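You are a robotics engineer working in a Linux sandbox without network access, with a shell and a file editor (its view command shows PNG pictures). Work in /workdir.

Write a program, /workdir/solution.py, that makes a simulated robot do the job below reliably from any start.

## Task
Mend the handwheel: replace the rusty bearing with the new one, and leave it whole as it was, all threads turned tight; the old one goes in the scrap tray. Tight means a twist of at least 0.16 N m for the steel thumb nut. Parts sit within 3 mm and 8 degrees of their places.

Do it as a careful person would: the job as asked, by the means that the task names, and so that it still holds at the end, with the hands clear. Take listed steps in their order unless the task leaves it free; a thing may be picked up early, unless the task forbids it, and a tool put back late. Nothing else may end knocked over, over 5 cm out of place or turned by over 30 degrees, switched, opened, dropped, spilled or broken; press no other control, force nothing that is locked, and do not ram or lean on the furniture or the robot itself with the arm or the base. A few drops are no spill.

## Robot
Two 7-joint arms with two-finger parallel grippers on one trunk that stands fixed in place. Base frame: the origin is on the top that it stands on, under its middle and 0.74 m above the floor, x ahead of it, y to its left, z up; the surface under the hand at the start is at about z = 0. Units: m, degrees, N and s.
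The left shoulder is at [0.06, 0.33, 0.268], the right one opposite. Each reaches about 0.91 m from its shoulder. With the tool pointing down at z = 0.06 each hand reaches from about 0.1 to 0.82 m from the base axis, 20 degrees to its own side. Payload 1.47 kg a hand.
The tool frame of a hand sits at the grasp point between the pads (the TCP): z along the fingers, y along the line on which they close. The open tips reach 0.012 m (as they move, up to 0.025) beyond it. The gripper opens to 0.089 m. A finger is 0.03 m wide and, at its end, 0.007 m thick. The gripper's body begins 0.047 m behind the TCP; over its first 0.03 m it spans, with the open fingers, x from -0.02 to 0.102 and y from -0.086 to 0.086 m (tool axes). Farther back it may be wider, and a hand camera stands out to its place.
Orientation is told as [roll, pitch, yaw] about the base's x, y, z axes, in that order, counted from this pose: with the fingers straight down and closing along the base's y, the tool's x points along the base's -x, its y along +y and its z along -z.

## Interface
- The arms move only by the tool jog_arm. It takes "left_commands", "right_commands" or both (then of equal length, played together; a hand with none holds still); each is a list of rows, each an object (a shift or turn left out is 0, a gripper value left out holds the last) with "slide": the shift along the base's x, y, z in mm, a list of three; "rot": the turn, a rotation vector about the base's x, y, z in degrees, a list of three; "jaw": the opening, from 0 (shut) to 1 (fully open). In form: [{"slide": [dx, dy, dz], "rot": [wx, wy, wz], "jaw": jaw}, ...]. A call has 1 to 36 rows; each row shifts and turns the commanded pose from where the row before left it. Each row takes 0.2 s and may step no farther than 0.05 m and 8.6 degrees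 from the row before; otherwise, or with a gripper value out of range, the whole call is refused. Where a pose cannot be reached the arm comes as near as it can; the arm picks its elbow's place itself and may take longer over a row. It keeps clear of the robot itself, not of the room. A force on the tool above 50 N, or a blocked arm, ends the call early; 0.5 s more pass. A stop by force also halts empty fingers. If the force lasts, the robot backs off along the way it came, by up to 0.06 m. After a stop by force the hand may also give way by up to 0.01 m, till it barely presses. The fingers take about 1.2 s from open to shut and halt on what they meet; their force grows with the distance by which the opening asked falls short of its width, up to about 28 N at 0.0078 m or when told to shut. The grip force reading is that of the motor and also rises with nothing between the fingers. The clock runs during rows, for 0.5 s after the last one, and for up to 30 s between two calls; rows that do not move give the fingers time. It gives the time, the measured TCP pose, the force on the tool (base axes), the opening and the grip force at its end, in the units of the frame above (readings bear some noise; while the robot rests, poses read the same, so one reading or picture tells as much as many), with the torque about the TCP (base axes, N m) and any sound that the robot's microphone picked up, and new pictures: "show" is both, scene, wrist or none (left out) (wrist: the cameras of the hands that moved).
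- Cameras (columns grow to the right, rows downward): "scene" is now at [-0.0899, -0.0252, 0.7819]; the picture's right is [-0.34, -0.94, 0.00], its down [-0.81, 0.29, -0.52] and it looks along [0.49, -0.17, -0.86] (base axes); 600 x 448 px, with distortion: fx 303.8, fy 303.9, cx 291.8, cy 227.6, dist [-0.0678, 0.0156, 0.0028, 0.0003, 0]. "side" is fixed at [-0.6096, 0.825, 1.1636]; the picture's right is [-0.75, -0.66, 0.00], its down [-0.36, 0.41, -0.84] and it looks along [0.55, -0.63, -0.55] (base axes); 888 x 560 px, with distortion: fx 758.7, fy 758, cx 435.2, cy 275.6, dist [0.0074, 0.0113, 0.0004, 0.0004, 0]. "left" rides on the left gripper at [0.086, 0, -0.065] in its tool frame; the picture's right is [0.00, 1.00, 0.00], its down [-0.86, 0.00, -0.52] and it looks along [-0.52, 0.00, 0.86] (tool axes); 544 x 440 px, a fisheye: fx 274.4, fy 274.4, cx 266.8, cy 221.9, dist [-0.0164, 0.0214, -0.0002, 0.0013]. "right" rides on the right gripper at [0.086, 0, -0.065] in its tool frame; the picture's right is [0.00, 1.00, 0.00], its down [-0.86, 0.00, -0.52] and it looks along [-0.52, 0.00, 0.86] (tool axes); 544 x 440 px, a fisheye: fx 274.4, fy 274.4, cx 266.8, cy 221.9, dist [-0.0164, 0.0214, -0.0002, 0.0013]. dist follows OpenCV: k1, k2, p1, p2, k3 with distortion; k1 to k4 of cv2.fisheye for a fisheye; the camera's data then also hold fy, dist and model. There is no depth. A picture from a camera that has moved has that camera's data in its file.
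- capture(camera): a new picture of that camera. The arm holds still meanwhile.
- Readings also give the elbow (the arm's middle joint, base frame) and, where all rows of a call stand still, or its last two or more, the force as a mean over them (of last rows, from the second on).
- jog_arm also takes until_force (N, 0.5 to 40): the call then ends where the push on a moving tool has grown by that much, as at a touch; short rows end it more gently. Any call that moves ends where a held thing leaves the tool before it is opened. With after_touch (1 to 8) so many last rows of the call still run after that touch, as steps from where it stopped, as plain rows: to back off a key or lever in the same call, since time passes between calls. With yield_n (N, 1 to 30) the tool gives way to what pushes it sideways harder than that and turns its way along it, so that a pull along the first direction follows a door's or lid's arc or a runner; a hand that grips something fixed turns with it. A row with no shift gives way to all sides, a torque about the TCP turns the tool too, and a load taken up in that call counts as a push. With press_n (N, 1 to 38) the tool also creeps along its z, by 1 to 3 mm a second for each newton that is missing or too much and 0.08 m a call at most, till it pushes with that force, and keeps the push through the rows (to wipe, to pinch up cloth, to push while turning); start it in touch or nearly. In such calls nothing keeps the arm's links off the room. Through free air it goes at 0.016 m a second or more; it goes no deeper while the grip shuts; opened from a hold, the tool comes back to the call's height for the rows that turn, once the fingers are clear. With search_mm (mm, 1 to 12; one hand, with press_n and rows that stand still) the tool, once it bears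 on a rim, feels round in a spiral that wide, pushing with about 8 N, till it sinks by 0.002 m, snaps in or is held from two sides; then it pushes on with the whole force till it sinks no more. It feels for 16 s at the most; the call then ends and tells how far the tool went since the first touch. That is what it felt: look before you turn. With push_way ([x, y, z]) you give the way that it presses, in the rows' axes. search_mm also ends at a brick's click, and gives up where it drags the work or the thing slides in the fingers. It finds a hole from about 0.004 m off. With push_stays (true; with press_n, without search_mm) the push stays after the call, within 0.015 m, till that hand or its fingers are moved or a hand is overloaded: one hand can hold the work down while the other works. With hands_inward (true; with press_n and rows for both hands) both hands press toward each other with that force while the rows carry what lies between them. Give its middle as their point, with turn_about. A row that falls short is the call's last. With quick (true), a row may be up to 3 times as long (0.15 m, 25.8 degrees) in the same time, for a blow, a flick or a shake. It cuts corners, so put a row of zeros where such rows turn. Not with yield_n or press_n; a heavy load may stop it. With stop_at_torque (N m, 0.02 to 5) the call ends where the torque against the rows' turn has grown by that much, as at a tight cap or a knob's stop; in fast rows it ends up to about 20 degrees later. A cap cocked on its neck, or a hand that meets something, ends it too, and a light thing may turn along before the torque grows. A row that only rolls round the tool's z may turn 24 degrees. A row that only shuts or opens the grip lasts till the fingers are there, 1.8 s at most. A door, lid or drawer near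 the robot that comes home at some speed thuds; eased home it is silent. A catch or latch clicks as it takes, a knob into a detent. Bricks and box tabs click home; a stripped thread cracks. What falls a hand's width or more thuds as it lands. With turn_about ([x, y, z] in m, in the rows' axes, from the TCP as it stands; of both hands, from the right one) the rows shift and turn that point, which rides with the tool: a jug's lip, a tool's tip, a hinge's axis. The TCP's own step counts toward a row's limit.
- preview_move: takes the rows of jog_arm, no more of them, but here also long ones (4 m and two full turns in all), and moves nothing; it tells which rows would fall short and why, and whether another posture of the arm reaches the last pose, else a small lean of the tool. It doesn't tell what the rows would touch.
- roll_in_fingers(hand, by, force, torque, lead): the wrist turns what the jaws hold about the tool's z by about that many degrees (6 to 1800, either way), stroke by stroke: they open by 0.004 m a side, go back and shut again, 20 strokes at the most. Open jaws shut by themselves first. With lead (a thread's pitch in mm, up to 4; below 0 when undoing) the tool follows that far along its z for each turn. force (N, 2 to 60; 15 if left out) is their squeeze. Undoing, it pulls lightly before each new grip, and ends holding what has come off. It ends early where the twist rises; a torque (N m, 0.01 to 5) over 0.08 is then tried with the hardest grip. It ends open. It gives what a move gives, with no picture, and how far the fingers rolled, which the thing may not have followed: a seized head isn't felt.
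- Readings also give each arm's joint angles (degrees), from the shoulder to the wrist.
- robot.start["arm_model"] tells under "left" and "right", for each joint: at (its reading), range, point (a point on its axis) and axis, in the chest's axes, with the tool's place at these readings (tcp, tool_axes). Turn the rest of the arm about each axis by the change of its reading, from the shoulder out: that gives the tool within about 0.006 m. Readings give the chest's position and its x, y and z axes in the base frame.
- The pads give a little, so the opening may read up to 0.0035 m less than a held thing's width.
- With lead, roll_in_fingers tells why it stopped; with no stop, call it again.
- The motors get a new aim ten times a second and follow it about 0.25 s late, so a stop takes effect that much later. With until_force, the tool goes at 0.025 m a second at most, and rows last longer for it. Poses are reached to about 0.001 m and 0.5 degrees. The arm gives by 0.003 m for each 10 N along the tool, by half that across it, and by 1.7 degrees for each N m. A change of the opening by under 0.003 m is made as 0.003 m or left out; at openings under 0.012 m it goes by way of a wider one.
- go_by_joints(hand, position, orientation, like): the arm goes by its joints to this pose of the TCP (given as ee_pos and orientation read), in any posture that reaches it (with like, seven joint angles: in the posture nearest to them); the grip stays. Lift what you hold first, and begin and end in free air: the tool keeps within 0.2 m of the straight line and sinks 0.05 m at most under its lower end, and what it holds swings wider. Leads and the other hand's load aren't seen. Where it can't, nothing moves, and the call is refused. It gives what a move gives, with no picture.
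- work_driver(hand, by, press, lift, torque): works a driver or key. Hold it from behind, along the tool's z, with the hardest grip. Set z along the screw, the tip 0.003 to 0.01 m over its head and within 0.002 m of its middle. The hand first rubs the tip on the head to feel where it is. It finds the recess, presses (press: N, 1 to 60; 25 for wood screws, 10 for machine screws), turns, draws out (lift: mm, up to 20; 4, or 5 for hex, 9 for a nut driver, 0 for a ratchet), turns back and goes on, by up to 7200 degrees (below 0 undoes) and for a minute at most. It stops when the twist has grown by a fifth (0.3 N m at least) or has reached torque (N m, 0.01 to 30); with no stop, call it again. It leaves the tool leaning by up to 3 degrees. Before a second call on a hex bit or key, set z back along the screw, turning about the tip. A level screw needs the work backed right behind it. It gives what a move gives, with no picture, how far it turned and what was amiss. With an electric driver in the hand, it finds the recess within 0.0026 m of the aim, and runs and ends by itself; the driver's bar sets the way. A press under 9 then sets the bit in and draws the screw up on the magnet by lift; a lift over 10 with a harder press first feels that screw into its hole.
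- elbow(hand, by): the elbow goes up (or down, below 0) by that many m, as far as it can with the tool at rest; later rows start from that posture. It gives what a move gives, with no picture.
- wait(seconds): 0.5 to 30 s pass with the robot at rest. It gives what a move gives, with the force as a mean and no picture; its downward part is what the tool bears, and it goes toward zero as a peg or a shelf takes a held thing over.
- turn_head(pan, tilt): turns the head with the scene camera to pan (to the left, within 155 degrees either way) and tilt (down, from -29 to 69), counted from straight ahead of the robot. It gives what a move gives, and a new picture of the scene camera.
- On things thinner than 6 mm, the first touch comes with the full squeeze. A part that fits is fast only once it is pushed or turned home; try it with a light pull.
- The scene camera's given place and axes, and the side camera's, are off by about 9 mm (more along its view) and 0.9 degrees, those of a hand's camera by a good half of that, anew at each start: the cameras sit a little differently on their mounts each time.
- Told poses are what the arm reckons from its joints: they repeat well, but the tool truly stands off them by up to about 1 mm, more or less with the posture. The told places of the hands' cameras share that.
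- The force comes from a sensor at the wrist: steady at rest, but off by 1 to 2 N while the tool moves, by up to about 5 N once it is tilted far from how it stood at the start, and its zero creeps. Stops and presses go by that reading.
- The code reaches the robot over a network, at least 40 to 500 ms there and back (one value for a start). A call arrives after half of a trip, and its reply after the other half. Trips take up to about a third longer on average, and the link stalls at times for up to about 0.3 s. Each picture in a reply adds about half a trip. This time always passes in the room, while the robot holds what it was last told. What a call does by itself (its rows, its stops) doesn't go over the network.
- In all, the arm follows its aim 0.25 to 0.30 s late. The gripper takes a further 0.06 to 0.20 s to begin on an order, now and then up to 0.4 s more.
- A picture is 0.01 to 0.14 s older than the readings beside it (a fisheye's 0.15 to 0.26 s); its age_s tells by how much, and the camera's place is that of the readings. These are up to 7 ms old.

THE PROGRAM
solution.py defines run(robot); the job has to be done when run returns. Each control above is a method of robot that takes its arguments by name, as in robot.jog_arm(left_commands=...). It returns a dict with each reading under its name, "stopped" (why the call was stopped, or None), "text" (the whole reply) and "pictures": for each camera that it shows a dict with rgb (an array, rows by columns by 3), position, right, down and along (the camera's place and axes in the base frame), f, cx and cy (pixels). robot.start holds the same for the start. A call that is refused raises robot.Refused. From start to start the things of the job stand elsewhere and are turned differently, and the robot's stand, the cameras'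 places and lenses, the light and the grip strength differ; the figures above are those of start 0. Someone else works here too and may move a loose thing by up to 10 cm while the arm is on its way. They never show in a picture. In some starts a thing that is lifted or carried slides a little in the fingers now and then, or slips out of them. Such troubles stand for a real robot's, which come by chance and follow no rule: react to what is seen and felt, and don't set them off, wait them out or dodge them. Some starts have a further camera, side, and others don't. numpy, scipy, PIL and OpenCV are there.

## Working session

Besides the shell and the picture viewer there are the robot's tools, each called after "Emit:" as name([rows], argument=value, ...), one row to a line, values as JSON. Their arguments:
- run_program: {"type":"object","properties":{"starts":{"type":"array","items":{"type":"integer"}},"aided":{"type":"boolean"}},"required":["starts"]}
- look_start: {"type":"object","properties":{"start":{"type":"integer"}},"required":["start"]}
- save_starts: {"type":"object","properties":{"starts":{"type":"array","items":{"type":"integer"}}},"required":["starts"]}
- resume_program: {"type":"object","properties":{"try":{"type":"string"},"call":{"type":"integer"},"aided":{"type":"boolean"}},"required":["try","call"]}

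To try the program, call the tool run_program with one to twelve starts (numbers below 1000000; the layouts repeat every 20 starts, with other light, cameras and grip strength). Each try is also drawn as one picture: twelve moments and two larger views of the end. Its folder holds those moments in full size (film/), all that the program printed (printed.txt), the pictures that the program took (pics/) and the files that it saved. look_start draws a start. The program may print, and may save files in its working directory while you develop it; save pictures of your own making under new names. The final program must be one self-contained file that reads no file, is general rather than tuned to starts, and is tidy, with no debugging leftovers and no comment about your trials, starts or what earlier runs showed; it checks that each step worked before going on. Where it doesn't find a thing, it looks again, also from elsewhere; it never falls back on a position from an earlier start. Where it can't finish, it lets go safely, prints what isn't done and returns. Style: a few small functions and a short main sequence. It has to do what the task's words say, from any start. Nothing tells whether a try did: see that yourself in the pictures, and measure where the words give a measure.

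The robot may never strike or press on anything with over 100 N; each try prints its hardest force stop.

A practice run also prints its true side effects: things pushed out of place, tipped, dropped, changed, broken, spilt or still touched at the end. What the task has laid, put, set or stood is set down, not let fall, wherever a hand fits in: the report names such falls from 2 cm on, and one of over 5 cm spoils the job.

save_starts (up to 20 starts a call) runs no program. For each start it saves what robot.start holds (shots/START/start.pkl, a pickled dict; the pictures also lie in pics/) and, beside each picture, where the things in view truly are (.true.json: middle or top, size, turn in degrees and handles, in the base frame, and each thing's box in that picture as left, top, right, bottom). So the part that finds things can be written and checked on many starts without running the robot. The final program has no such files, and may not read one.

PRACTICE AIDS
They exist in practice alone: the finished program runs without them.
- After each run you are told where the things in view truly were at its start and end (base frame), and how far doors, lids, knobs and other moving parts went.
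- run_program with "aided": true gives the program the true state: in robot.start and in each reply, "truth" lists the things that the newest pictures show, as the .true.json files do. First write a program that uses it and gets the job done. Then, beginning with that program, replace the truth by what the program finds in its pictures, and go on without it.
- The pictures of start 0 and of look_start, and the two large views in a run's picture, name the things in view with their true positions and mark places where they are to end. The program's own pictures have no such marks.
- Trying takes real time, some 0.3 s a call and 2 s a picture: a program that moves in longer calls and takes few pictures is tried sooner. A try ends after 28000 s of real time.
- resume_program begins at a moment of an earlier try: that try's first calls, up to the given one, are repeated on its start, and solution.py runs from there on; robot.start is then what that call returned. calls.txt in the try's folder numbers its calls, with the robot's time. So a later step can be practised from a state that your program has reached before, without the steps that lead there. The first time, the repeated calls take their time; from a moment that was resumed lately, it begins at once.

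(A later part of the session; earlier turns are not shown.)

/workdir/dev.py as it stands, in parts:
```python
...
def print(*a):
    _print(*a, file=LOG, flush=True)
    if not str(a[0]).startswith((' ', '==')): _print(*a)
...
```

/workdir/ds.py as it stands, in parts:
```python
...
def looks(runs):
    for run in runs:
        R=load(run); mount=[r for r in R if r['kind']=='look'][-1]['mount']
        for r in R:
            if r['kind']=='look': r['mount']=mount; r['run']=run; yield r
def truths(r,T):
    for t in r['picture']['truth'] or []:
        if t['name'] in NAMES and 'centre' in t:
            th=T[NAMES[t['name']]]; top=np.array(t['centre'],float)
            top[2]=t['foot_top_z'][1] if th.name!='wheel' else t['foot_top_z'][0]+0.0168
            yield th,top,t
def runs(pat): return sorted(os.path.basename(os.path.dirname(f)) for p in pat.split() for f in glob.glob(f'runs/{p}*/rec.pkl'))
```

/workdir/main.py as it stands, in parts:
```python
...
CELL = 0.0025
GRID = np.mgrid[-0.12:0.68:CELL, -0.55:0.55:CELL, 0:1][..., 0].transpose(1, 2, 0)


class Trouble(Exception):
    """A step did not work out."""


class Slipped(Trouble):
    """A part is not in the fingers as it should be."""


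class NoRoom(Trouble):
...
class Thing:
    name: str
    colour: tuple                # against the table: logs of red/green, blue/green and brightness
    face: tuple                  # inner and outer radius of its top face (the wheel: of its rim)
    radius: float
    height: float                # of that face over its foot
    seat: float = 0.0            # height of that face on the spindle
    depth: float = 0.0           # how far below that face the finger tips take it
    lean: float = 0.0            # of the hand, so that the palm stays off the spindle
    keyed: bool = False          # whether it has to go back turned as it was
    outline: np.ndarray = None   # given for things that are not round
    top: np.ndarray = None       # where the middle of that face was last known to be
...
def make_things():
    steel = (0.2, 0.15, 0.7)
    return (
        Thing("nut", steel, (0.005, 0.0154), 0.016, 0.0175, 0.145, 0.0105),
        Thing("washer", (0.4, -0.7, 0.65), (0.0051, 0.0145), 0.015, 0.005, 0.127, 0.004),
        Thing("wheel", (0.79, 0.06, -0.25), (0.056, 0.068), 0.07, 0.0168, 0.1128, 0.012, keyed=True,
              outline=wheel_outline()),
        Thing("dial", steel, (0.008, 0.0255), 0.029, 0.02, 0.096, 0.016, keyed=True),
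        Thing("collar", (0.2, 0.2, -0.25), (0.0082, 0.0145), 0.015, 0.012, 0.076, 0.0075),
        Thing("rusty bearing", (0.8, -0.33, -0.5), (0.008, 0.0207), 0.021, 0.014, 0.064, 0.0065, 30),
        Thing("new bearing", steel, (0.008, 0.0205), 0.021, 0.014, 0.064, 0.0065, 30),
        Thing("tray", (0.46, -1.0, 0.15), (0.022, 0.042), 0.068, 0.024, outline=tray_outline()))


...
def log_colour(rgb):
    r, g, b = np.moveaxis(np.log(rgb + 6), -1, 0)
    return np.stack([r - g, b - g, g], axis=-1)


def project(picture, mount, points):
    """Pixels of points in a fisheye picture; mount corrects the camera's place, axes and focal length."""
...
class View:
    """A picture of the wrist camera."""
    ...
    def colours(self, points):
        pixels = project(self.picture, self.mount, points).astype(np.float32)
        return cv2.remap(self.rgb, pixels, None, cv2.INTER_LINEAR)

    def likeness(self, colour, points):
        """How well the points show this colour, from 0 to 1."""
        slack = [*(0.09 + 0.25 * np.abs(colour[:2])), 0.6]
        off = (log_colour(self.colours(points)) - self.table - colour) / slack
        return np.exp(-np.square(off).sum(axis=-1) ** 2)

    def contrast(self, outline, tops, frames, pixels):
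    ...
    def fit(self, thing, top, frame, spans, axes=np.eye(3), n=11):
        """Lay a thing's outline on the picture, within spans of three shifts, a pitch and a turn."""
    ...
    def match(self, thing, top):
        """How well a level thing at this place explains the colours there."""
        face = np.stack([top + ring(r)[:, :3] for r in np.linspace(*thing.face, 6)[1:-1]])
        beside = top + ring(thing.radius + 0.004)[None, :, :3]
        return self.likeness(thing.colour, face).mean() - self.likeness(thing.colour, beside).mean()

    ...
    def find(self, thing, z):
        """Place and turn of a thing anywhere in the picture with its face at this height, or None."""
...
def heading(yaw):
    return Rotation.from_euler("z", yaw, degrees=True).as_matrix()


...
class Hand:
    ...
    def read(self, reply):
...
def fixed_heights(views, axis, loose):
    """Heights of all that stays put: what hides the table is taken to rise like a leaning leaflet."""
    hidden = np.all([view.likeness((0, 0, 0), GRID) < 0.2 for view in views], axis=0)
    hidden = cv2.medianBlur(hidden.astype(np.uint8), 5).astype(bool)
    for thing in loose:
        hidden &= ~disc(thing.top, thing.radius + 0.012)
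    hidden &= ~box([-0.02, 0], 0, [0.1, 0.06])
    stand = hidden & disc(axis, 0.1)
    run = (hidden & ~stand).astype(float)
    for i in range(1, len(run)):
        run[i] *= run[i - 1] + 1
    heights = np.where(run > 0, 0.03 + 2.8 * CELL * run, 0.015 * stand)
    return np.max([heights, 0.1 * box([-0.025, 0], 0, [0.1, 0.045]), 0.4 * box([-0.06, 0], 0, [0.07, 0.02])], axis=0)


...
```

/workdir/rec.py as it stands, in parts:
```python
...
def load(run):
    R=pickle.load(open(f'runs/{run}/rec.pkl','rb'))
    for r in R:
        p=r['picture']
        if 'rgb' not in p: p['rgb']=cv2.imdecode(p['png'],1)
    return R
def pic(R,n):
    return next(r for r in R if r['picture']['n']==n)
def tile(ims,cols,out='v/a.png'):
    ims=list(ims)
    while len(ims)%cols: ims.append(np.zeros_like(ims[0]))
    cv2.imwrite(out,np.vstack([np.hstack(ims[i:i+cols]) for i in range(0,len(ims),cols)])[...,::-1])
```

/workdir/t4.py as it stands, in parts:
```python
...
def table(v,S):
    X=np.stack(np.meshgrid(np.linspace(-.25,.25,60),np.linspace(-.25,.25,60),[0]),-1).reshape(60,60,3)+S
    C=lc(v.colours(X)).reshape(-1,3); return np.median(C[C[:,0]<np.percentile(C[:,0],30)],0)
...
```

```bash
cd /workdir && cat dev.py && cat ds.py rec.py lg.sh slips.py && ls runs | tail -30
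```

```text
# ======== development hooks
import pickle, time, traceback
np.set_printoptions(precision=4, suppress=True, linewidth=250)
LOG = open('log.txt', 'w'); _print = print
def print(*a):
    _print(*a, file=LOG, flush=True)
    if not str(a[0]).startswith((' ', '==')): _print(*a)
REC = []; TRUTH = [None]; NAMES = {'nut':'steel thumb nut','washer':'brass washer','wheel':'red handwheel','dial':'graduated dial','collar':'black collar','tray':'scrap tray'}
def _tru(name, truth=None):
    for t in (truth if truth is not None else TRUTH[0]) or []:
        if t['name'] == NAMES.get(name, name) and 'centre' in t: return t
def _ts(name, truth=None):
    t = _tru(name, truth); return 'TRUE %s yaw %s tilt %s z %s' % (t['centre'], t['yaw'], t['tilt'], t['foot_top_z']) if t else ''
class Spy:
    def __init__(s, robot): s.r = robot; s.start = robot.start; s.Refused = robot.Refused; s.n = 0
    def __getattr__(s, name):
        def call(**kw):
            r = getattr(s.r, name)(**kw); s.n += 1
            if name == 'capture':
                TRUTH[0] = r.get('truth'); r['pictures']['left']['truth'] = r.get('truth'); r['pictures']['left']['n'] = s.n
            elif name == 'preview_move':
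                if 'every row' not in r['text']: print('  #%d preview %s' % (s.n, r['text'][:300].replace('\n', ' ')))
            else:
                rows = kw.get('left_commands', []); opt = ' '.join('%s=%s' % (k, v) for k, v in kw.items() if k not in ('left_commands', 'push_way', 'position', 'orientation', 'like', 'hand'))
                extra = [l for l in r['text'].split('\n') if not l.startswith(('t:', 'left_', 'right_', 'chest', 'head', 'truth', 'left joints', 'right joints'))]
                print('  #%d %.0fs %s%d %s%s p%s o%s F%s Mz%.2f g%.4f J%s %s' % (s.n, r['t'], name[:3], len(rows), opt, ''.join(' jaw%.3f' % (q['jaw'] * .089) for q in rows if 'jaw' in q), r['left_ee_pos'], r['left_orientation'], r['left_force'], r['left_moment'][2], r['left_finger_gap'], [round(q) for q in r['left_joint angles']], ' '.join(extra).replace('the force on the tool changed by as much as was asked', 'TOUCH').replace('; the commanded pose is now the measured one', '')[:260]))
            return r
        return call
def _wrap(cls, name, after):
    f = getattr(cls, name)
    def g(self, *a, **k):
        return after(f, self, *a, **k)
    setattr(cls, name, g)
def _locate(f, v, thing, top, turn):
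    r = f(v, thing, top, turn); print(' LOCATE', thing.name, '#%d' % v.picture['n'], top, '->', r and (r[0], round(float(r[1]), 1), round(float(v.match(thing, r[0])), 2)), _ts(thing.name, v.picture['truth']))
    REC.append(dict(kind='locate', name=thing.name, picture=v.picture, mount=v.mount, top=top, turn=turn, result=r)); return r
def _inhand(h, g, before):
    t = _tru(g.part.name)
    if not t: return ''
    mid = before[0] + attitude(0, before[1]).T @ [0, 0, -g.part.height / 2 if g.part.round else 0.0172]
    d = ((t['centre'] - h.place) @ h.axes - mid) * 1000
    return 'OFF %s%s' % (d.round(1), ' BIG' if np.linalg.norm(d) > 2 or t['tilt'] > 2 else '')
def _check(f, h):
    g = h.grip; before = (g.point.copy(), g.lean); v = f(h); ft = (FIT[0][0] - h.place) @ h.axes
    print(' GRIP', g.part.name, '#%d' % v.picture['n'], 'point', (before[0] * 1000).round(1), 'fit', (ft * 1000).round(1), round(FIT[0][1], 1), 'SLID' if np.any(before[0] != g.point) else '', 'lean %.1f -> %.1f' % (before[1], g.lean), 'top', h.held_top(), _ts(g.part.name), _inhand(h, g, before))
    REC.append(dict(kind='grip', name=g.part.name, picture=v.picture, mount=v.mount, place=h.place, axes=h.axes, before=before, after=(g.point.copy(), g.lean))); return v
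def _plan(f, j, grip, tops, *a, **k):
    t = time.time(); r = f(j, grip, tops, *a, **k); print(' PLAN', grip.part.name, r[0], 'yaw %.0f swing %.0f' % (r[1], r[1] - outward(r[0])), '%.1fs' % (time.time() - t)); return r
def _say(f, j, *a, **k):
    print('==', f.__name__, *[getattr(x, 'name', '') for x in a]); return f(j, *a, **k)
def _look(f, h):
    v = f(h); REC.append(dict(kind='look', picture=v.picture, mount=v.mount, place=h.place, yaw=h.yaw, lean=h.lean)); return v
FIT = [None]
def _fit(f, v, *a, **k):
    FIT[0] = f(v, *a, **k); return FIT[0]
_wrap(View, 'fit', _fit); _wrap(View, 'locate', _locate); _wrap(Hand, 'check_grip', _check); _wrap(Job, 'plan', _plan); _wrap(Hand, 'look', _look)
for _n in ('search', 'survey', 'reach', 'lift', 'park', 'scrap', 'mount', 'unscrew', 'start_nut', 'tighten', 'recover', 'finish'): _wrap(Job, _n, _say)
_calibrate = calibrate
def calibrate(*a):
    r = _calibrate(*a); print(' CAL', r[0][:3] * 1000, np.degrees(r[0][3:6]), r[0][6], r[1], r[2], _ts('nut')); return r
_run = run
def run(robot):
    try: _run(Spy(robot))
    finally:
        for r in REC:
            p = r['picture']
            if 'rgb' in p: p['png'] = cv2.imencode('.png', p.pop('rgb'))[1]
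        pickle.dump(REC, open('rec.pkl', 'wb'))
# dataset of looks with truth
from rec import *
from main import *
import glob,os
NAMES={'steel thumb nut':'nut','brass washer':'washer','red handwheel':'wheel','graduated dial':'dial','black collar':'collar','scrap tray':'tray','rusty bearing':'rusty bearing','new bearing':'new bearing'}
def looks(runs):
    for run in runs:
        R=load(run); mount=[r for r in R if r['kind']=='look'][-1]['mount']
        for r in R:
            if r['kind']=='look': r['mount']=mount; r['run']=run; yield r
def truths(r,T):
    for t in r['picture']['truth'] or []:
        if t['name'] in NAMES and 'centre' in t:
            th=T[NAMES[t['name']]]; top=np.array(t['centre'],float)
            top[2]=t['foot_top_z'][1] if th.name!='wheel' else t['foot_top_z'][0]+0.0168
            yield th,top,t
def runs(pat): return sorted(os.path.basename(os.path.dirname(f)) for p in pat.split() for f in glob.glob(f'runs/{p}*/rec.pkl'))
import pickle,cv2,numpy as np
def load(run):
    R=pickle.load(open(f'runs/{run}/rec.pkl','rb'))
    for r in R:
        p=r['picture']
        if 'rgb' not in p: p['rgb']=cv2.imdecode(p['png'],1)
    return R
def pic(R,n):
    return next(r for r in R if r['picture']['n']==n)
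def tile(ims,cols,out='v/a.png'):
    ims=list(ims)
    while len(ims)%cols: ims.append(np.zeros_like(ims[0]))
    cv2.imwrite(out,np.vstack([np.hstack(ims[i:i+cols]) for i in range(0,len(ims),cols)])[...,::-1])
#!/bin/bash
# lg.sh run from-pattern nlines
grep -A${3:-30} ${4:+-B$4} -m${5:-1} -e "$2" runs/$1/log.txt | sed 's/ J\[[^]]*\]//; s/stopped in row \([0-9]*\) (left hand): /S\1 /; s/; the commanded pose now lies.*//; s/until_force/uf/' | cut -c1-${W:-200}
import sys,re,glob
for f in sorted(glob.glob(f'runs/{sys.argv[1]}_*/log.txt')):
    L=open(f).read().split('\n'); ctx=''
    for i,l in enumerate(L):
        if l.startswith('=='): ctx=l[3:]
        if 'slipped out' in l:
            m=re.search(r'p(\[.*?\]) o(\[.*?\])',L[i-1]); t=next((re.search(r'TRUE.*',x).group(0) for x in L[i:i+30] if 'LOCATE' in x and 'TRUE' in x),'')
            print(f[5:-8],ctx,L[i-1].split()[0],m.group(1),m.group(2),re.search(r'row \d+|$',L[i-1]).group(0),'of',L[i-1].split()[2],'->',t)
        if 'BIG' in l or 'SLID' in l:
            print('    ',f[9:-8],re.sub(r' top .*yaw \S+| z \[.*?\]','',l).replace('  ',' ')[:150])
006_start16
007_start16
008_start16
009_start16
010_start0
010_start12
010_start3
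010_start5
011_start12
011_start16
011_start3
011_start5
012_start0
012_start12
012_start16
012_start18
012_start3
012_start5
013_start1
013_start10
013_start11
013_start12
013_start13
013_start14
013_start2
013_start4
013_start6
013_start7
013_start8
013_start9
```

View /workdir/start0/pics/000_scene.png

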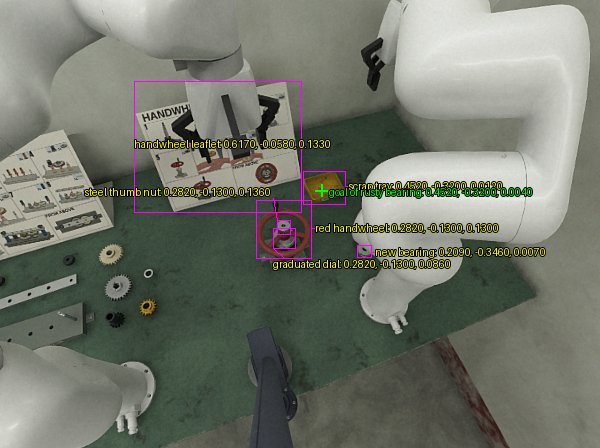

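View /workdir/start0/pics/000_side.png

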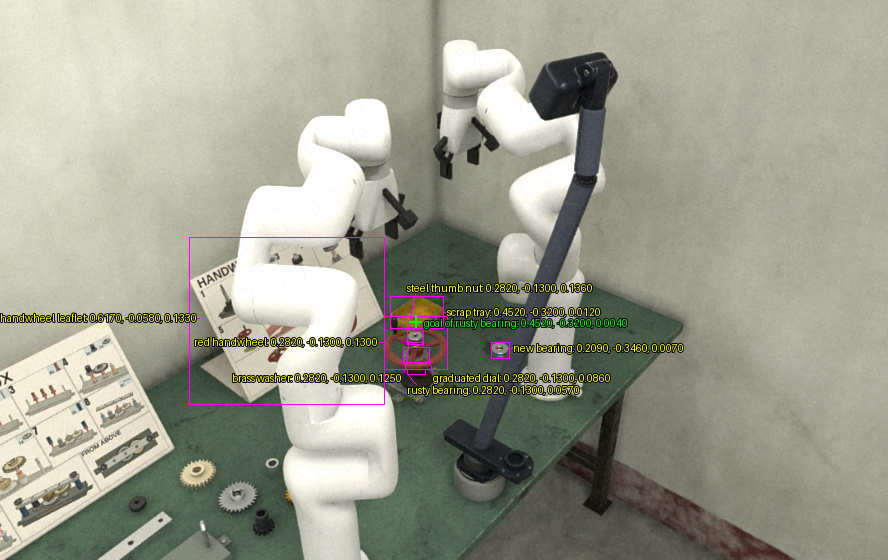

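```bash
cd /workdir && cat t10.py; cat t9.py; cat t7.py; cp main.py main_v013.py; nproc
```

```text
from ds import *
T={t.name:t for t in make_things()}; C={}; tb=[]
for r in looks(runs('012 013')):
    v=View(r['picture'],r['mount']); tb.append(v.table)
    for th,top,t in truths(r,T):
        if t['foot_top_z'][0]>0.01 and th.name!='wheel' or t['tilt']>3 or t['foot_top_z'][0]>0.1: continue
        px=project(r['picture'],r['mount'],top)
        if not(60<px[0]<484 and 30<px[1]<245): continue
        face=np.stack([top+ring(q)[:,:3] for q in np.linspace(*th.face,6)[1:-1]])
        c=(log_colour(v.colours(face))-v.table).reshape(-1,3)
        C.setdefault(th.name,[]).append((np.median(c,axis=0),c,r['run'],r['picture']['n']))
pickle.dump(C,open('v/col.pkl','wb'))
np.set_printoptions(precision=2,suppress=True,linewidth=200)
print('table',np.percentile(tb,[0,5,50,95,100],axis=0).T)
for k,v in C.items():
    m=np.array([q[0] for q in v]); print(k,len(m)); print(np.percentile(m,[0,2,5,10,50,90,95,98,100],axis=0).T)
im=np.zeros((600,1200,3),np.uint8)
for (k,v),col in zip(sorted(C.items()),[(128,128,128),(255,255,255),(0,255,255),(255,128,255),(200,90,0),(255,170,0),(255,255,0),(255,0,0)]):
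    for m,c,_,_ in v:
        cv2.circle(im,(int(150+m[0]*300),int(150-m[1]*300)),1,col,-1); cv2.circle(im,(int(900+m[2]*200),int(150-m[1]*300)),1,col,-1)
    print(k,col)
im[150,::4]=255; im[::4,150]=255; im[::4,900]=255
cv2.imwrite('v/a.png',im[...,::-1])
from rec import *
from main import *
import sys,main
np.set_printoptions(precision=1,suppress=True,linewidth=200)
T={t.name:t for t in make_things()}
res={}
for run in sys.argv[1:]:
  first={}
  for r in load(run):
    if r['kind']!='grip': continue
    th=T[r['name']]; p=r['picture']; v=View(p,r['mount'])
    g=Grip.planned(th,th.lean if r['before'][1]>20 else 0); pt,lean=g.point,g.lean
    exp=r['place']+r['axes']@pt; fr=r['axes']@attitude(0,lean).T
    ray,side=unit(exp-v.eye),r['axes'][:,1]; ax=np.array([np.cross(ray,side),side,ray])
    top,pitch,_=v.fit(th,exp,fr,(0.006,0.0008,0.007,10,0),ax,n=9)
    t2,_,_=v.fit(th,exp,fr,(0.006,0.0008,0.007,0,0),ax,n=9)
    tr=[t for t in p['truth'] if t['name'].endswith(th.name.split()[-1]) and t['name'].startswith(th.name[:3] if 'bear' in th.name else '') and 'centre' in t][0]
    f2=fr@Rotation.from_euler('Y',pitch,degrees=True).as_matrix()
    mid=lambda t,f:(t+f[:,2]*(-th.height/2 if th.round else 0.0172)-tr['centre'])*1000
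    res.setdefault(th.name,[]).append('%s#%d err%s tilt %.0f/%d  nopitch%s prior%s'%(run[-4:],p['n'],mid(top,f2),np.degrees(np.arccos(f2[2,2])),tr['tilt'],mid(t2,fr),mid(exp,fr)))
for k,v in res.items():
    print(k); print(*v,sep='\n')
from rec import *
from main import *
import sys
T={t.name:t for t in make_things()}
ims=[]
for a in sys.argv[1:]:
  run,ns=a.split(':'); R=load(run)
  for n in map(int,ns.split(',')):
    r=next(r for r in R if r['kind']=='grip' and r['picture']['n']==n)
    th=T[r['name']]; p=r['picture']
    c=project(p,r['mount'],r['place']+r['axes']@Grip.planned(th,th.lean).point); k=2.6 if th.radius<0.02 else 1.8 if th.radius<0.04 else 0.7
    M=np.array([[k,0,135-k*c[0]],[0,k,135-k*c[1]]]); im=cv2.warpAffine(p['rgb'],M,(270,270),flags=cv2.INTER_CUBIC)
    im=(255*(im/255.)**0.6).astype(np.uint8)
    for (pt,lean),col in (r['before'],(255,0,0)),(r['after'],(0,255,0)):
      top=r['place']+r['axes']@pt; fr=r['axes']@attitude(0,lean).T
      for q in project(p,r['mount'],top+th.outline[:,:3]@fr.T): cv2.circle(im,tuple(np.round((M@[*q,1])*8).astype(int)),6,col,-1,cv2.LINE_AA,3)
    ims.append(im)
tile(ims,6)
2
```

```bash
cd /workdir && python - <<'EOF'
import re
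s=open('main.py').read()
s=s.replace('''GRID = np.mgrid[-0.12:0.68:CELL, -0.55:0.55:CELL, 0:1][..., 0].transpose(1, 2, 0)
''','''GRID = np.mgrid[-0.12:0.68:CELL, -0.55:0.55:CELL, 0:1][..., 0].transpose(1, 2, 0)

# Middle and spread of each colour: logs of red/green, blue/green and brightness, less those of the table.
TABLE = (0, 0, 0), (0.09, 0.09, 0.6)
STEEL = (0.2, 0.15, 0.85), (0.11, 0.11, 0.8)
BRASS = (0.33, -0.5, 0.8), (0.14, 0.55, 0.75)
RED = (0.8, 0.06, -0.25), (0.3, 0.14, 0.65)
BLACK = (0.19, 0.19, -0.2), (0.11, 0.13, 0.7)
RUST = (0.8, -0.37, -0.45), (0.28, 0.27, 0.7)
OCHRE = (0.47, -0.9, 0.1), (0.13, 0.55, 0.75)
''')
s=s.replace('''    colour: tuple                # against the table: logs of red/green, blue/green and brightness
''','''    colour: tuple
''')
s=s.replace('''    steel = (0.2, 0.15, 0.7)
''','')
s=s.replace('steel, (','STEEL, (').replace('(0.4, -0.7, 0.65)','BRASS').replace('(0.79, 0.06, -0.25)','RED').replace('(0.2, 0.2, -0.25)','BLACK').replace('(0.8, -0.33, -0.5)','RUST').replace('(0.46, -1.0, 0.15)','OCHRE')
s=s.replace('''        slack = [*(0.09 + 0.25 * np.abs(colour[:2])), 0.6]
        off = (log_colour(self.colours(points)) - self.table - colour) / slack
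        return np.exp(-np.square(off).sum(axis=-1) ** 2)
''','''        off = (log_colour(self.colours(points)) - self.table - colour[0]) / colour[1]
        return np.exp(-np.square(off * off).sum(axis=-1))
''')
s=s.replace("view.likeness((0, 0, 0), GRID)","view.likeness(TABLE, GRID)")
open('main.py','w').write(s)
EOF
cat > t11.py <<'EOF'
# match at the true places, for things flat on the table and in the clear part of the picture
from ds import *
import sys
T={t.name:t for t in make_things()}; C={}
for r in looks(runs(sys.argv[1])):
    v=View(r['picture'],r['mount'])
    for th,top,t in truths(r,T):
        if t['foot_top_z'][0]>0.01 or t['tilt']>3: continue
        px=project(r['picture'],r['mount'],top)
        if not(60<px[0]<484 and 30<px[1]<260): continue
        C.setdefault(th.name,[]).append((v.match(th,top),r['run'],r['picture']['n'],px))
np.set_printoptions(precision=2,suppress=True,linewidth=200)
for k,v in C.items():
    m=np.array([q[0] for q in v]); print(k,len(m),np.percentile(m,[0,1,2,5,10,25,50]))
pickle.dump(C,open('v/match.pkl','wb'))
EOF
time python t11.py '012 013'
```

```text
new bearing 210 [-0.06  0.02  0.18  0.31  0.48  0.91  0.97]
tray 305 [0.01 0.31 0.36 0.59 0.68 0.81 0.92]
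nut 265 [-0.03 -0.   -0.    0.18  0.91  0.96  0.99]
washer 239 [-0.   -0.   -0.    0.51  0.72  0.82  0.91]
dial 146 [0.01 0.57 0.75 0.78 0.81 0.87 0.95]
rusty bearing 164 [-0.1  -0.04  0.02  0.61  0.69  0.89  0.95]
wheel 99 [0.58 0.65 0.68 0.76 0.78 0.85 0.93]
collar 89 [-0.    0.44  0.57  0.76  0.88  0.93  0.97]
real	0m38.748s
user	0m37.751s
sys	0m0.977s
```

```bash
cd /workdir && cat > t12.py <<'EOF'
from ds import *
import sys
C=pickle.load(open('v/match.pkl','rb')); ims=[]; cache={}
for k in sys.argv[1].split(','):
    v=sorted([q for q in C[k] if q[0]>float(sys.argv[2])],key=lambda q:q[0])[:int(sys.argv[3])]
    for m,run,n,px in v:
        if run not in cache: cache={run:load(run)}
        p=pic(cache[run],n)['picture']; s=1.0 if k in('tray','wheel') else 2
        im=cv2.warpAffine(p['rgb'],np.array([[s,0,60-s*px[0]],[0,s,60-s*px[1]]]),(120,120))
        cv2.putText(im,'%.2f %s#%d'%(m,run[-2:],n),(1,10),0,0.35,(255,255,0),1); ims.append(im)
tile(ims,12)
EOF
python t12.py 'new bearing,tray,nut,washer,dial,rusty bearing,wheel,collar' 0.3 12
```

```text
(no output)
```

View /workdir/v/a.png

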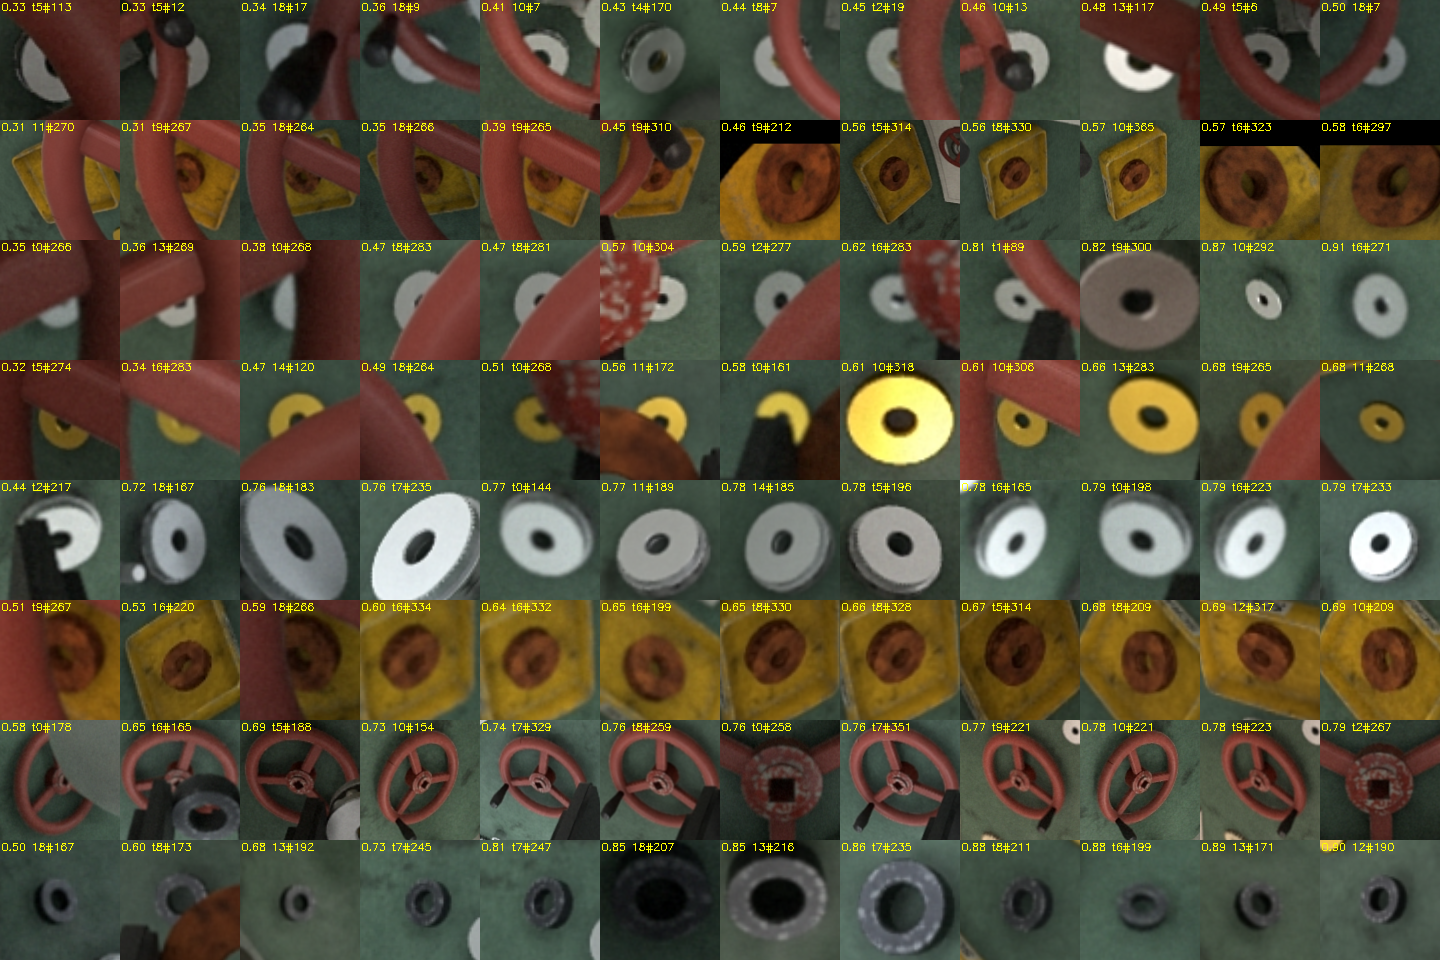

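```bash
cd /workdir && python slips.py 012 | cut -c1-230; python slips.py 013 | cut -c1-230; python - <<'EOF'
import json,glob
for s in range(20):
    t=json.load(open(glob.glob(f'shots/{s}/pics/*scene.true.json')[0]))
    if s==0: print(type(t), t if not isinstance(t,list) else t[:3])
    break
EOF
```

```text
     start0  GRIP collar #144 point [-0.5 -0. 17.5] fit [-3.5 -0.1 20. ] -4.3 SLID lean -0.2 -> 4.1 tilt 0
     start0  GRIP collar #208 point [ 0.2 0. 16.9] fit [-2.5 -0.1 19. ] -4.2 SLID lean 0.1 -> 4.3 tilt 0
     start0  GRIP collar #222 point [-2.5 -0. 19. ] fit [-1.3 0.1 24.8] -5.4 SLID lean 4.3 -> 9.7 tilt 3
     start0  GRIP collar #224 point [-1.3 0. 24.8] fit [-4.3 -0.3 27.6] -5.8 SLID lean 9.7 -> 15.5 tilt 1
     start16  GRIP wheel #111 point [34.6 -0. 13.6] fit [35.9 -0.3 17. ] -4.8 SLID lean 0.1 -> 4.9 tilt 4
012_start16 lift collar #211 [0.468, 0.0792, 0.1708] [-0.1, 0.0, 43.9] row 6 of jog8 -> TRUE [0.412, 0.135, 0.015] yaw 174.0 tilt 125 z [-0.004, 0.035]
     start18  GRIP rusty bearing #167 point [ 2.4 -0. 18.7] fit [ 1.8 -0.2 17.7] 0.0 SLID lean 30.3 -> 30.3 tilt 0
     start18  GRIP collar #222 point [ 0.6 -0. 18.2] fit [ 3.3 0.4 25.7] 3.1 SLID lean -0.2 -> -3.3 tilt 0
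     start18  GRIP collar #224 point [ 3.3 0. 25.7] fit [-0.7 0. 33.9] 9.0 SLID lean -3.3 -> -12.3 tilt 3
     start18  GRIP nut #323 point [ 0.1 0. 13.8] fit [-1.2 0.2 15.2] -3.4 SLID lean 0.0 -> 3.4 tilt 0
     start3  GRIP nut #79 point [ 0.1 0. 14.2] fit [-1.1 0. 14. ] -0.9 SLID lean -0.1 -> 0.8 tilt 0
     start3  GRIP washer #96 point [-0.6 -0. 21. ] fit [-2.6 0.5 22.8] -4.2 SLID lean 0.0 -> 4.2 tilt 0
     start3  GRIP collar #204 point [ 0.4 -0. 17.2] fit [-1.6 0.3 19.1] -3.2 SLID lean -0.2 -> 3.0 tilt 0
     start3  GRIP nut #287 point [-0.1 -0. 14.2] fit [-0.6 0.2 14.2] -3.2 SLID lean 0.0 -> 3.2 tilt 0
     start5  GRIP collar #228 point [ 0.2 -0. 17.2] fit [-2.2 -0.3 18.4] -2.5 SLID lean -0.2 -> 2.3 tilt 0
013_start1 park nut #83 [0.379, -0.1299, 0.0412] [-0.1, 0.4, 124.9] row 13 of jog18 -> TRUE [0.381, -0.129, 0.009] yaw -163.0 tilt 0 z [0.0, 0.017]
     start1  GRIP wheel #149 point [35.2 0. 12.6] fit [36.5 -0.2 13.1] -0.8 SLID lean 0.4 -> 1.2 tilt 0 OFF [ 0.8 -0.1 0.5]
     start11  GRIP nut #81 point [ 0.1 0. 13.9] fit [-0.7 -0.1 14.3] 0.0 lean 0.1 -> 0.1 tilt 0 OFF [-1.1 0.4 1.7] BIG
     start11  GRIP rusty bearing #172 point [ 2.9 -0. 17.7] fit [ 2.1 -0.2 16.6] 0.0 SLID lean 30.0 -> 30.0 tilt 0 OFF [ 0.1 -0.3 -0.7]
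     start12  GRIP dial #139 point [0.2 0. 5. ] fit [-0.1 0.1 10.3] 0.0 SLID lean 0.2 -> 0.2 tilt 0 OFF [-0.1 0.6 5.9] BIG
013_start12 lift rusty bearing #170 [0.1435, 0.0228, 0.1256] [-0.3, 29.5, 13.1] row 10 of jog20 -> TRUE [0.132, 0.02, 0.057] yaw -88.0 tilt 0 z [0.05, 0.064]
013_start12 lift washer #312 [0.2794, 0.0906, 0.0995] [0.0, 0.1, 117.8] row 3 of jog8 -> TRUE [0.279, 0.091, 0.003] yaw -141.0 tilt 0 z [0.0, 0.005]
     start12  GRIP nut #359 point [-0.4 -0. 13.8] fit [-0.2 -0.4 17.1] 0.0 SLID lean 0.1 -> 0.1 tilt 1 OFF [ 0.1 -0.7 2.8] BIG
     start14  GRIP rusty bearing #174 point [ 3.1 0. 18.4] fit [ 2.3 0.2 17.3] 0.0 SLID lean 30.1 -> 30.1 tilt 0 OFF [-0.4 0.4 -0.2]
     start2  GRIP rusty bearing #173 point [ 3.  0. 18.5] fit [ 1.8 0.1 17.8] 0.0 SLID lean 29.7 -> 29.7 tilt 0 OFF [-0.8 -0.3 0.1]
     start2  GRIP nut #324 point [-0.2 -0. 14.5] fit [ 3. -0.2 11.5] 0.0 SLID lean -0.1 -> -0.1 tilt 0 OFF [ 0.7 0.1 -0.1]
     start2  GRIP nut #326 point [ 3. -0. 11.5] fit [ 2.7 0.2 12.2] 0.0 lean -0.1 -> -0.1 tilt 0 OFF [-2.2 -0.1 3.2] BIG
013_start4 lift nut #77 [0.2327, 0.1197, 0.2103] [-0.2, 0.1, -120.6] row 2 of jog2 -> TRUE [0.232, 0.12, 0.144] yaw -41.0 tilt 0 z [0.135, 0.152]
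     start4  GRIP nut #97 point [ 0. -0. 13.9] fit [-0.3 -0.3 5.9] 0.0 SLID lean 0.0 -> 0.0 tilt 0 OFF [-0.9 -0.6 -6.9] BIG
     start4  GRIP wheel #133 point [35.1 -0. 13.4] fit [36.1 -0.2 16.4] -4.4 SLID lean 0.1 -> 4.5 tilt 5 OFF [1.6 0.4 4.3] BIG
013_start7 search tray #176 [0.3017, -0.0844, 0.297] [0.3, 30.2, -169.6] row 4 of jog5 -> TRUE [0.312, -0.084, 0.007] yaw 90.0 tilt 0 z [0.0, 0.014]
013_start7 lift collar #264 [0.2406, -0.0893, 0.1773] [-0.3, 0.0, 113.5] row 6 of jog8 -> TRUE [0.23, -0.095, 0.006] yaw -116.0 tilt 0 z [0.0, 0.012]
013_start7 lift collar #288 [0.2291, -0.0932, 0.1267] [0.1, -0.2, 111.8] row 4 of jog8 -> TRUE [0.234, -0.09, 0.006] yaw -109.0 tilt 0 z [0.0, 0.012]
     start8  GRIP wheel #281 point [34.9 0. 13.2] fit [35.4 -0.1 18.1] -5.8 SLID lean 0.0 -> 5.8 tilt 5 OFF [2.5 0.1 4.1] BIG
     start9  GRIP nut #81 point [ 0.  0. 14.3] fit [ 2. -0.2 12. ] 0.0 SLID lean -0.1 -> -0.1 tilt 0 OFF [0.3 0.1 0.2]
     start9  GRIP collar #221 point [ 0.3 -0. 16.6] fit [-0.2 0.2 20.1] 0.0 SLID lean 0.1 -> 0.1 tilt 0 OFF [ 0.5 -0.1 4.4] BIG
     start9  GRIP wheel #265 point [34.8 -0. 12.7] fit [35.3 0.1 14.3] -2.1 SLID lean 0.0 -> 2.1 tilt 2 OFF [1.1 0.6 1.4]
     start9  GRIP washer #289 point [ 0.2 -0. 21. ] fit [-0.2 -0.1 19.4] 0.0 SLID lean -0.2 -> -0.2 tilt 0 OFF [ 0. -0.7 -0.9]
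     start9  GRIP nut #310 point [ 0.3 -0. 14. ] fit [-1.1 -0.1 13.6] 0.0 SLID lean 0.0 -> 0.0 tilt 0 OFF [-0.6 -0.1 0.5]
<class 'dict'> {'time_s': 0.0, 'things': [{'name': 'new bearing', 'centre': [0.209, -0.346, 0.007], 'size': [0.042, 0.042, 0.014], 'yaw': 44.0, 'tilt': 0, 'foot_top_z': [0.0, 0.014], 'box': [357, 245, 371, 257]}, {'name': 'graduated dial', 'centre': [0.282, -0.13, 0.086], 'size': [0.058, 0.058, 0.02], 'yaw': -90.0, 'tilt': 0, 'foot_top_z': [0.076, 0.096], 'box': [273, 228, 295, 248]}, {'name': 'red handwheel', 'centre': [0.282, -0.13, 0.13], 'size': [0.147, 0.147, 0.068], 'yaw': -90.0, 'tilt': 0, 'foot_top_z': [0.096, 0.164], 'box': [256, 200, 311, 258]}, {'name': 'brass washer', 'centre': [0.282, -0.13, 0.125], 'size': [0.03, 0.03, 0.005], 'yaw': -90.0, 'tilt': 0, 'foot_top_z': [0.122, 0.127]}, {'name': 'steel thumb nut', 'centre': [0.282, -0.13, 0.136], 'size': [0.032, 0.032, 0.017], 'yaw': -90.0, 'tilt': 0, 'foot_top_z': [0.128, 0.145], 'box': [277, 220, 290, 234]}, {'name': 'rusty bearing', 'centre': [0.282, -0.13, 0.057], 'size': [0.042, 0.042, 0.014], 'yaw': -90.0, 'tilt': 0, 'foot_top_z': [0.05, 0.064]}, {'name': 'scrap tray', 'top': [0.452, -0.32, 0.004], 'size': [0.1, 0.08], 'yaw': 90.0}, {'name': 'scrap tray', 'centre': [0.452, -0.32, 0.012], 'size': [0.11, 0.09, 0.024], 'yaw': -90.0, 'tilt': 0, 'foot_top_z': [0.0, 0.024], 'box': [303, 171, 345, 204]}, {'name': 'handwheel leaflet', 'centre': [0.617, -0.058, 0.133], 'size': [0.42, 0.193, 0.265], 'yaw': -91.0, 'tilt': 0, 'foot_top_z': [0.0, 0.265], 'box': [134, 81, 301, 212]}]}
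```

```bash
cd /workdir && python - <<'EOF'
s=open('main.py').read()
s=s.replace('''        """How well the points show this colour, from 0 to 1."""
        off = (log_colour(self.colours(points)) - self.table - colour[0]) / colour[1]
        return np.exp(-np.square(off * off).sum(axis=-1))
''','''        """How well the points show this colour, from 0 to 1."""
        off = (log_colour(self.colours(points)) - self.table - colour[0]) / colour[1]
        return np.clip(2.5 - 2 * abs(off).max(axis=-1), 0, 1)
''')
open('main.py','w').write(s)
EOF
python t11.py '012 013'
cat > t13.py <<'EOF'
# find over whole pictures: true and false hits
from ds import *
import sys,main,random
T={t.name:t for t in make_things()}; out=[]
class V(View):
    def locate(self, thing, top, turn):
        top, _, more = self.fit(thing, top, heading(turn), (0.008, 0.008, 0, 0, 0 if thing.round else 8), n=15)
        return top, turn+more, self.match(thing, top)
random.seed(1)
for r in looks(runs(sys.argv[1])):
    if random.random()>float(sys.argv[2]): continue
    v=V(r['picture'],r['mount']); tr={th.name:(top,t) for th,top,t in truths(r,T)}
    for th in T.values():
        top,turn,m=v.find(th,th.height)
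        err=np.linalg.norm(top-tr[th.name][0]) if th.name in tr else 9
        near=[k for k,(p,t) in tr.items() if np.linalg.norm(project(r['picture'],r['mount'],p)-project(r['picture'],r['mount'],top))<20]
        out.append((th.name,m,err,r['run'],r['picture']['n'],project(r['picture'],r['mount'],top),top,near))
pickle.dump(out,open('v/find.pkl','wb'))
np.set_printoptions(precision=2,suppress=True,linewidth=200)
for k in T:
    good=[o[1] for o in out if o[0]==k and o[2]<0.006]; bad=sorted([o for o in out if o[0]==k and o[2]>=0.006 and o[1]>0.45],key=lambda o:-o[1])
    print(k,len(good),np.percentile(good,[2,10,50]),'bad',len(bad),[(round(float(o[1]),2),o[7][:1]) for o in bad[:10]])
EOF
time python t13.py '012 013' 0.2
```

```text
new bearing 210 [-0.05  0.02  0.19  0.34  0.5   0.92  0.98]
tray 305 [0.01 0.34 0.39 0.64 0.73 0.87 0.95]
nut 265 [-0.04 -0.    0.    0.2   0.87  0.99  1.  ]
washer 239 [-0.    0.    0.    0.58  0.88  0.99  1.  ]
dial 146 [-0.03  0.5   0.7   0.73  0.77  0.84  0.94]
rusty bearing 164 [-0.16 -0.07  0.02  0.61  0.69  0.86  0.95]
wheel 99 [0.59 0.67 0.71 0.75 0.8  0.88 0.96]
collar 89 [-0.    0.37  0.49  0.77  0.86  0.95  0.98]
nut 61 [0.77 0.93 1.  ] bad 56 [(1.0, []), (1.0, []), (1.0, []), (0.99, []), (0.99, []), (0.99, []), (0.99, []), (0.98, []), (0.98, []), (0.98, [])]
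washer 65 [0.76 0.95 1.  ] bad 27 [(0.71, []), (0.68, []), (0.66, []), (0.64, []), (0.64, []), (0.64, []), (0.62, []), (0.62, []), (0.62, []), (0.61, [])]
wheel 45 [0.21 0.35 0.69] bad 1 [(0.95, ['wheel'])]
dial 37 [0.67 0.73 0.93] bad 76 [(0.91, ['new bearing']), (0.91, ['new bearing']), (0.91, ['new bearing']), (0.91, ['new bearing']), (0.89, ['new bearing']), (0.88, ['dial']), (0.88, ['new bearing']), (0.88, ['dial']), (0.87, ['dial']), (0.87, ['dial'])]
collar 29 [0.63 0.82 0.99] bad 69 [(0.93, []), (0.86, []), (0.84, []), (0.83, []), (0.81, []), (0.81, []), (0.81, []), (0.78, []), (0.75, []), (0.74, [])]
rusty bearing 53 [0.46 0.77 0.97] bad 6 [(0.9, ['rusty bearing']), (0.89, ['rusty bearing']), (0.5, []), (0.47, []), (0.45, []), (0.45, [])]
new bearing 42 [0.75 0.88 0.99] bad 69 [(0.81, ['nut']), (0.79, ['nut']), (0.78, ['nut']), (0.77, ['nut']), (0.76, ['nut']), (0.76, ['nut']), (0.75, ['nut']), (0.74, ['nut']), (0.74, ['nut']), (0.73, ['nut'])]
tray 66 [0.51 0.76 0.95] bad 19 [(1.0, []), (0.99, ['tray']), (0.99, []), (0.92, ['rusty bearing']), (0.9, ['rusty bearing']), (0.88, []), (0.82, ['tray']), (0.8, ['rusty bearing']), (0.8, ['tray']), (0.78, ['rusty bearing'])]
real	7m29.090s
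user	7m8.789s
sys	0m32.867s
```

```bash
cd /workdir && cat > t14.py <<'EOF'
from ds import *
import sys
out=pickle.load(open('v/find.pkl','rb')); sel=[]
for k in ['nut','washer','dial','collar','new bearing','tray']:
    b=sorted([o for o in out if o[0]==k and o[2]>=0.006 and o[1]>0.5 and not o[7]],key=lambda o:-o[1])
    b=[b[int(i)] for i in np.linspace(0,len(b)-1,12)] if b else []
    sel+=b
ims={}
for run in {o[3] for o in sel}:
    R=load(run)
    for i,o in enumerate(sel):
        if o[3]!=run: continue
        p=pic(R,o[4])['picture']; px=o[5]; s=1.0 if o[0]=='tray' else 1.6
        im=cv2.warpAffine(p['rgb'],np.array([[s,0,60-s*px[0]],[0,s,60-s*px[1]]]),(120,120))
        cv2.putText(im,'%s %.2f'%(o[0][:6],o[1]),(1,10),0,0.35,(255,255,0),1); cv2.putText(im,'%.2f %.2f'%tuple(o[6][:2]),(1,116),0,0.35,(255,255,0),1); ims[i]=im
tile([ims[i] for i in sorted(ims)],12)
EOF
python t14.py
```

```text
(no output)
```

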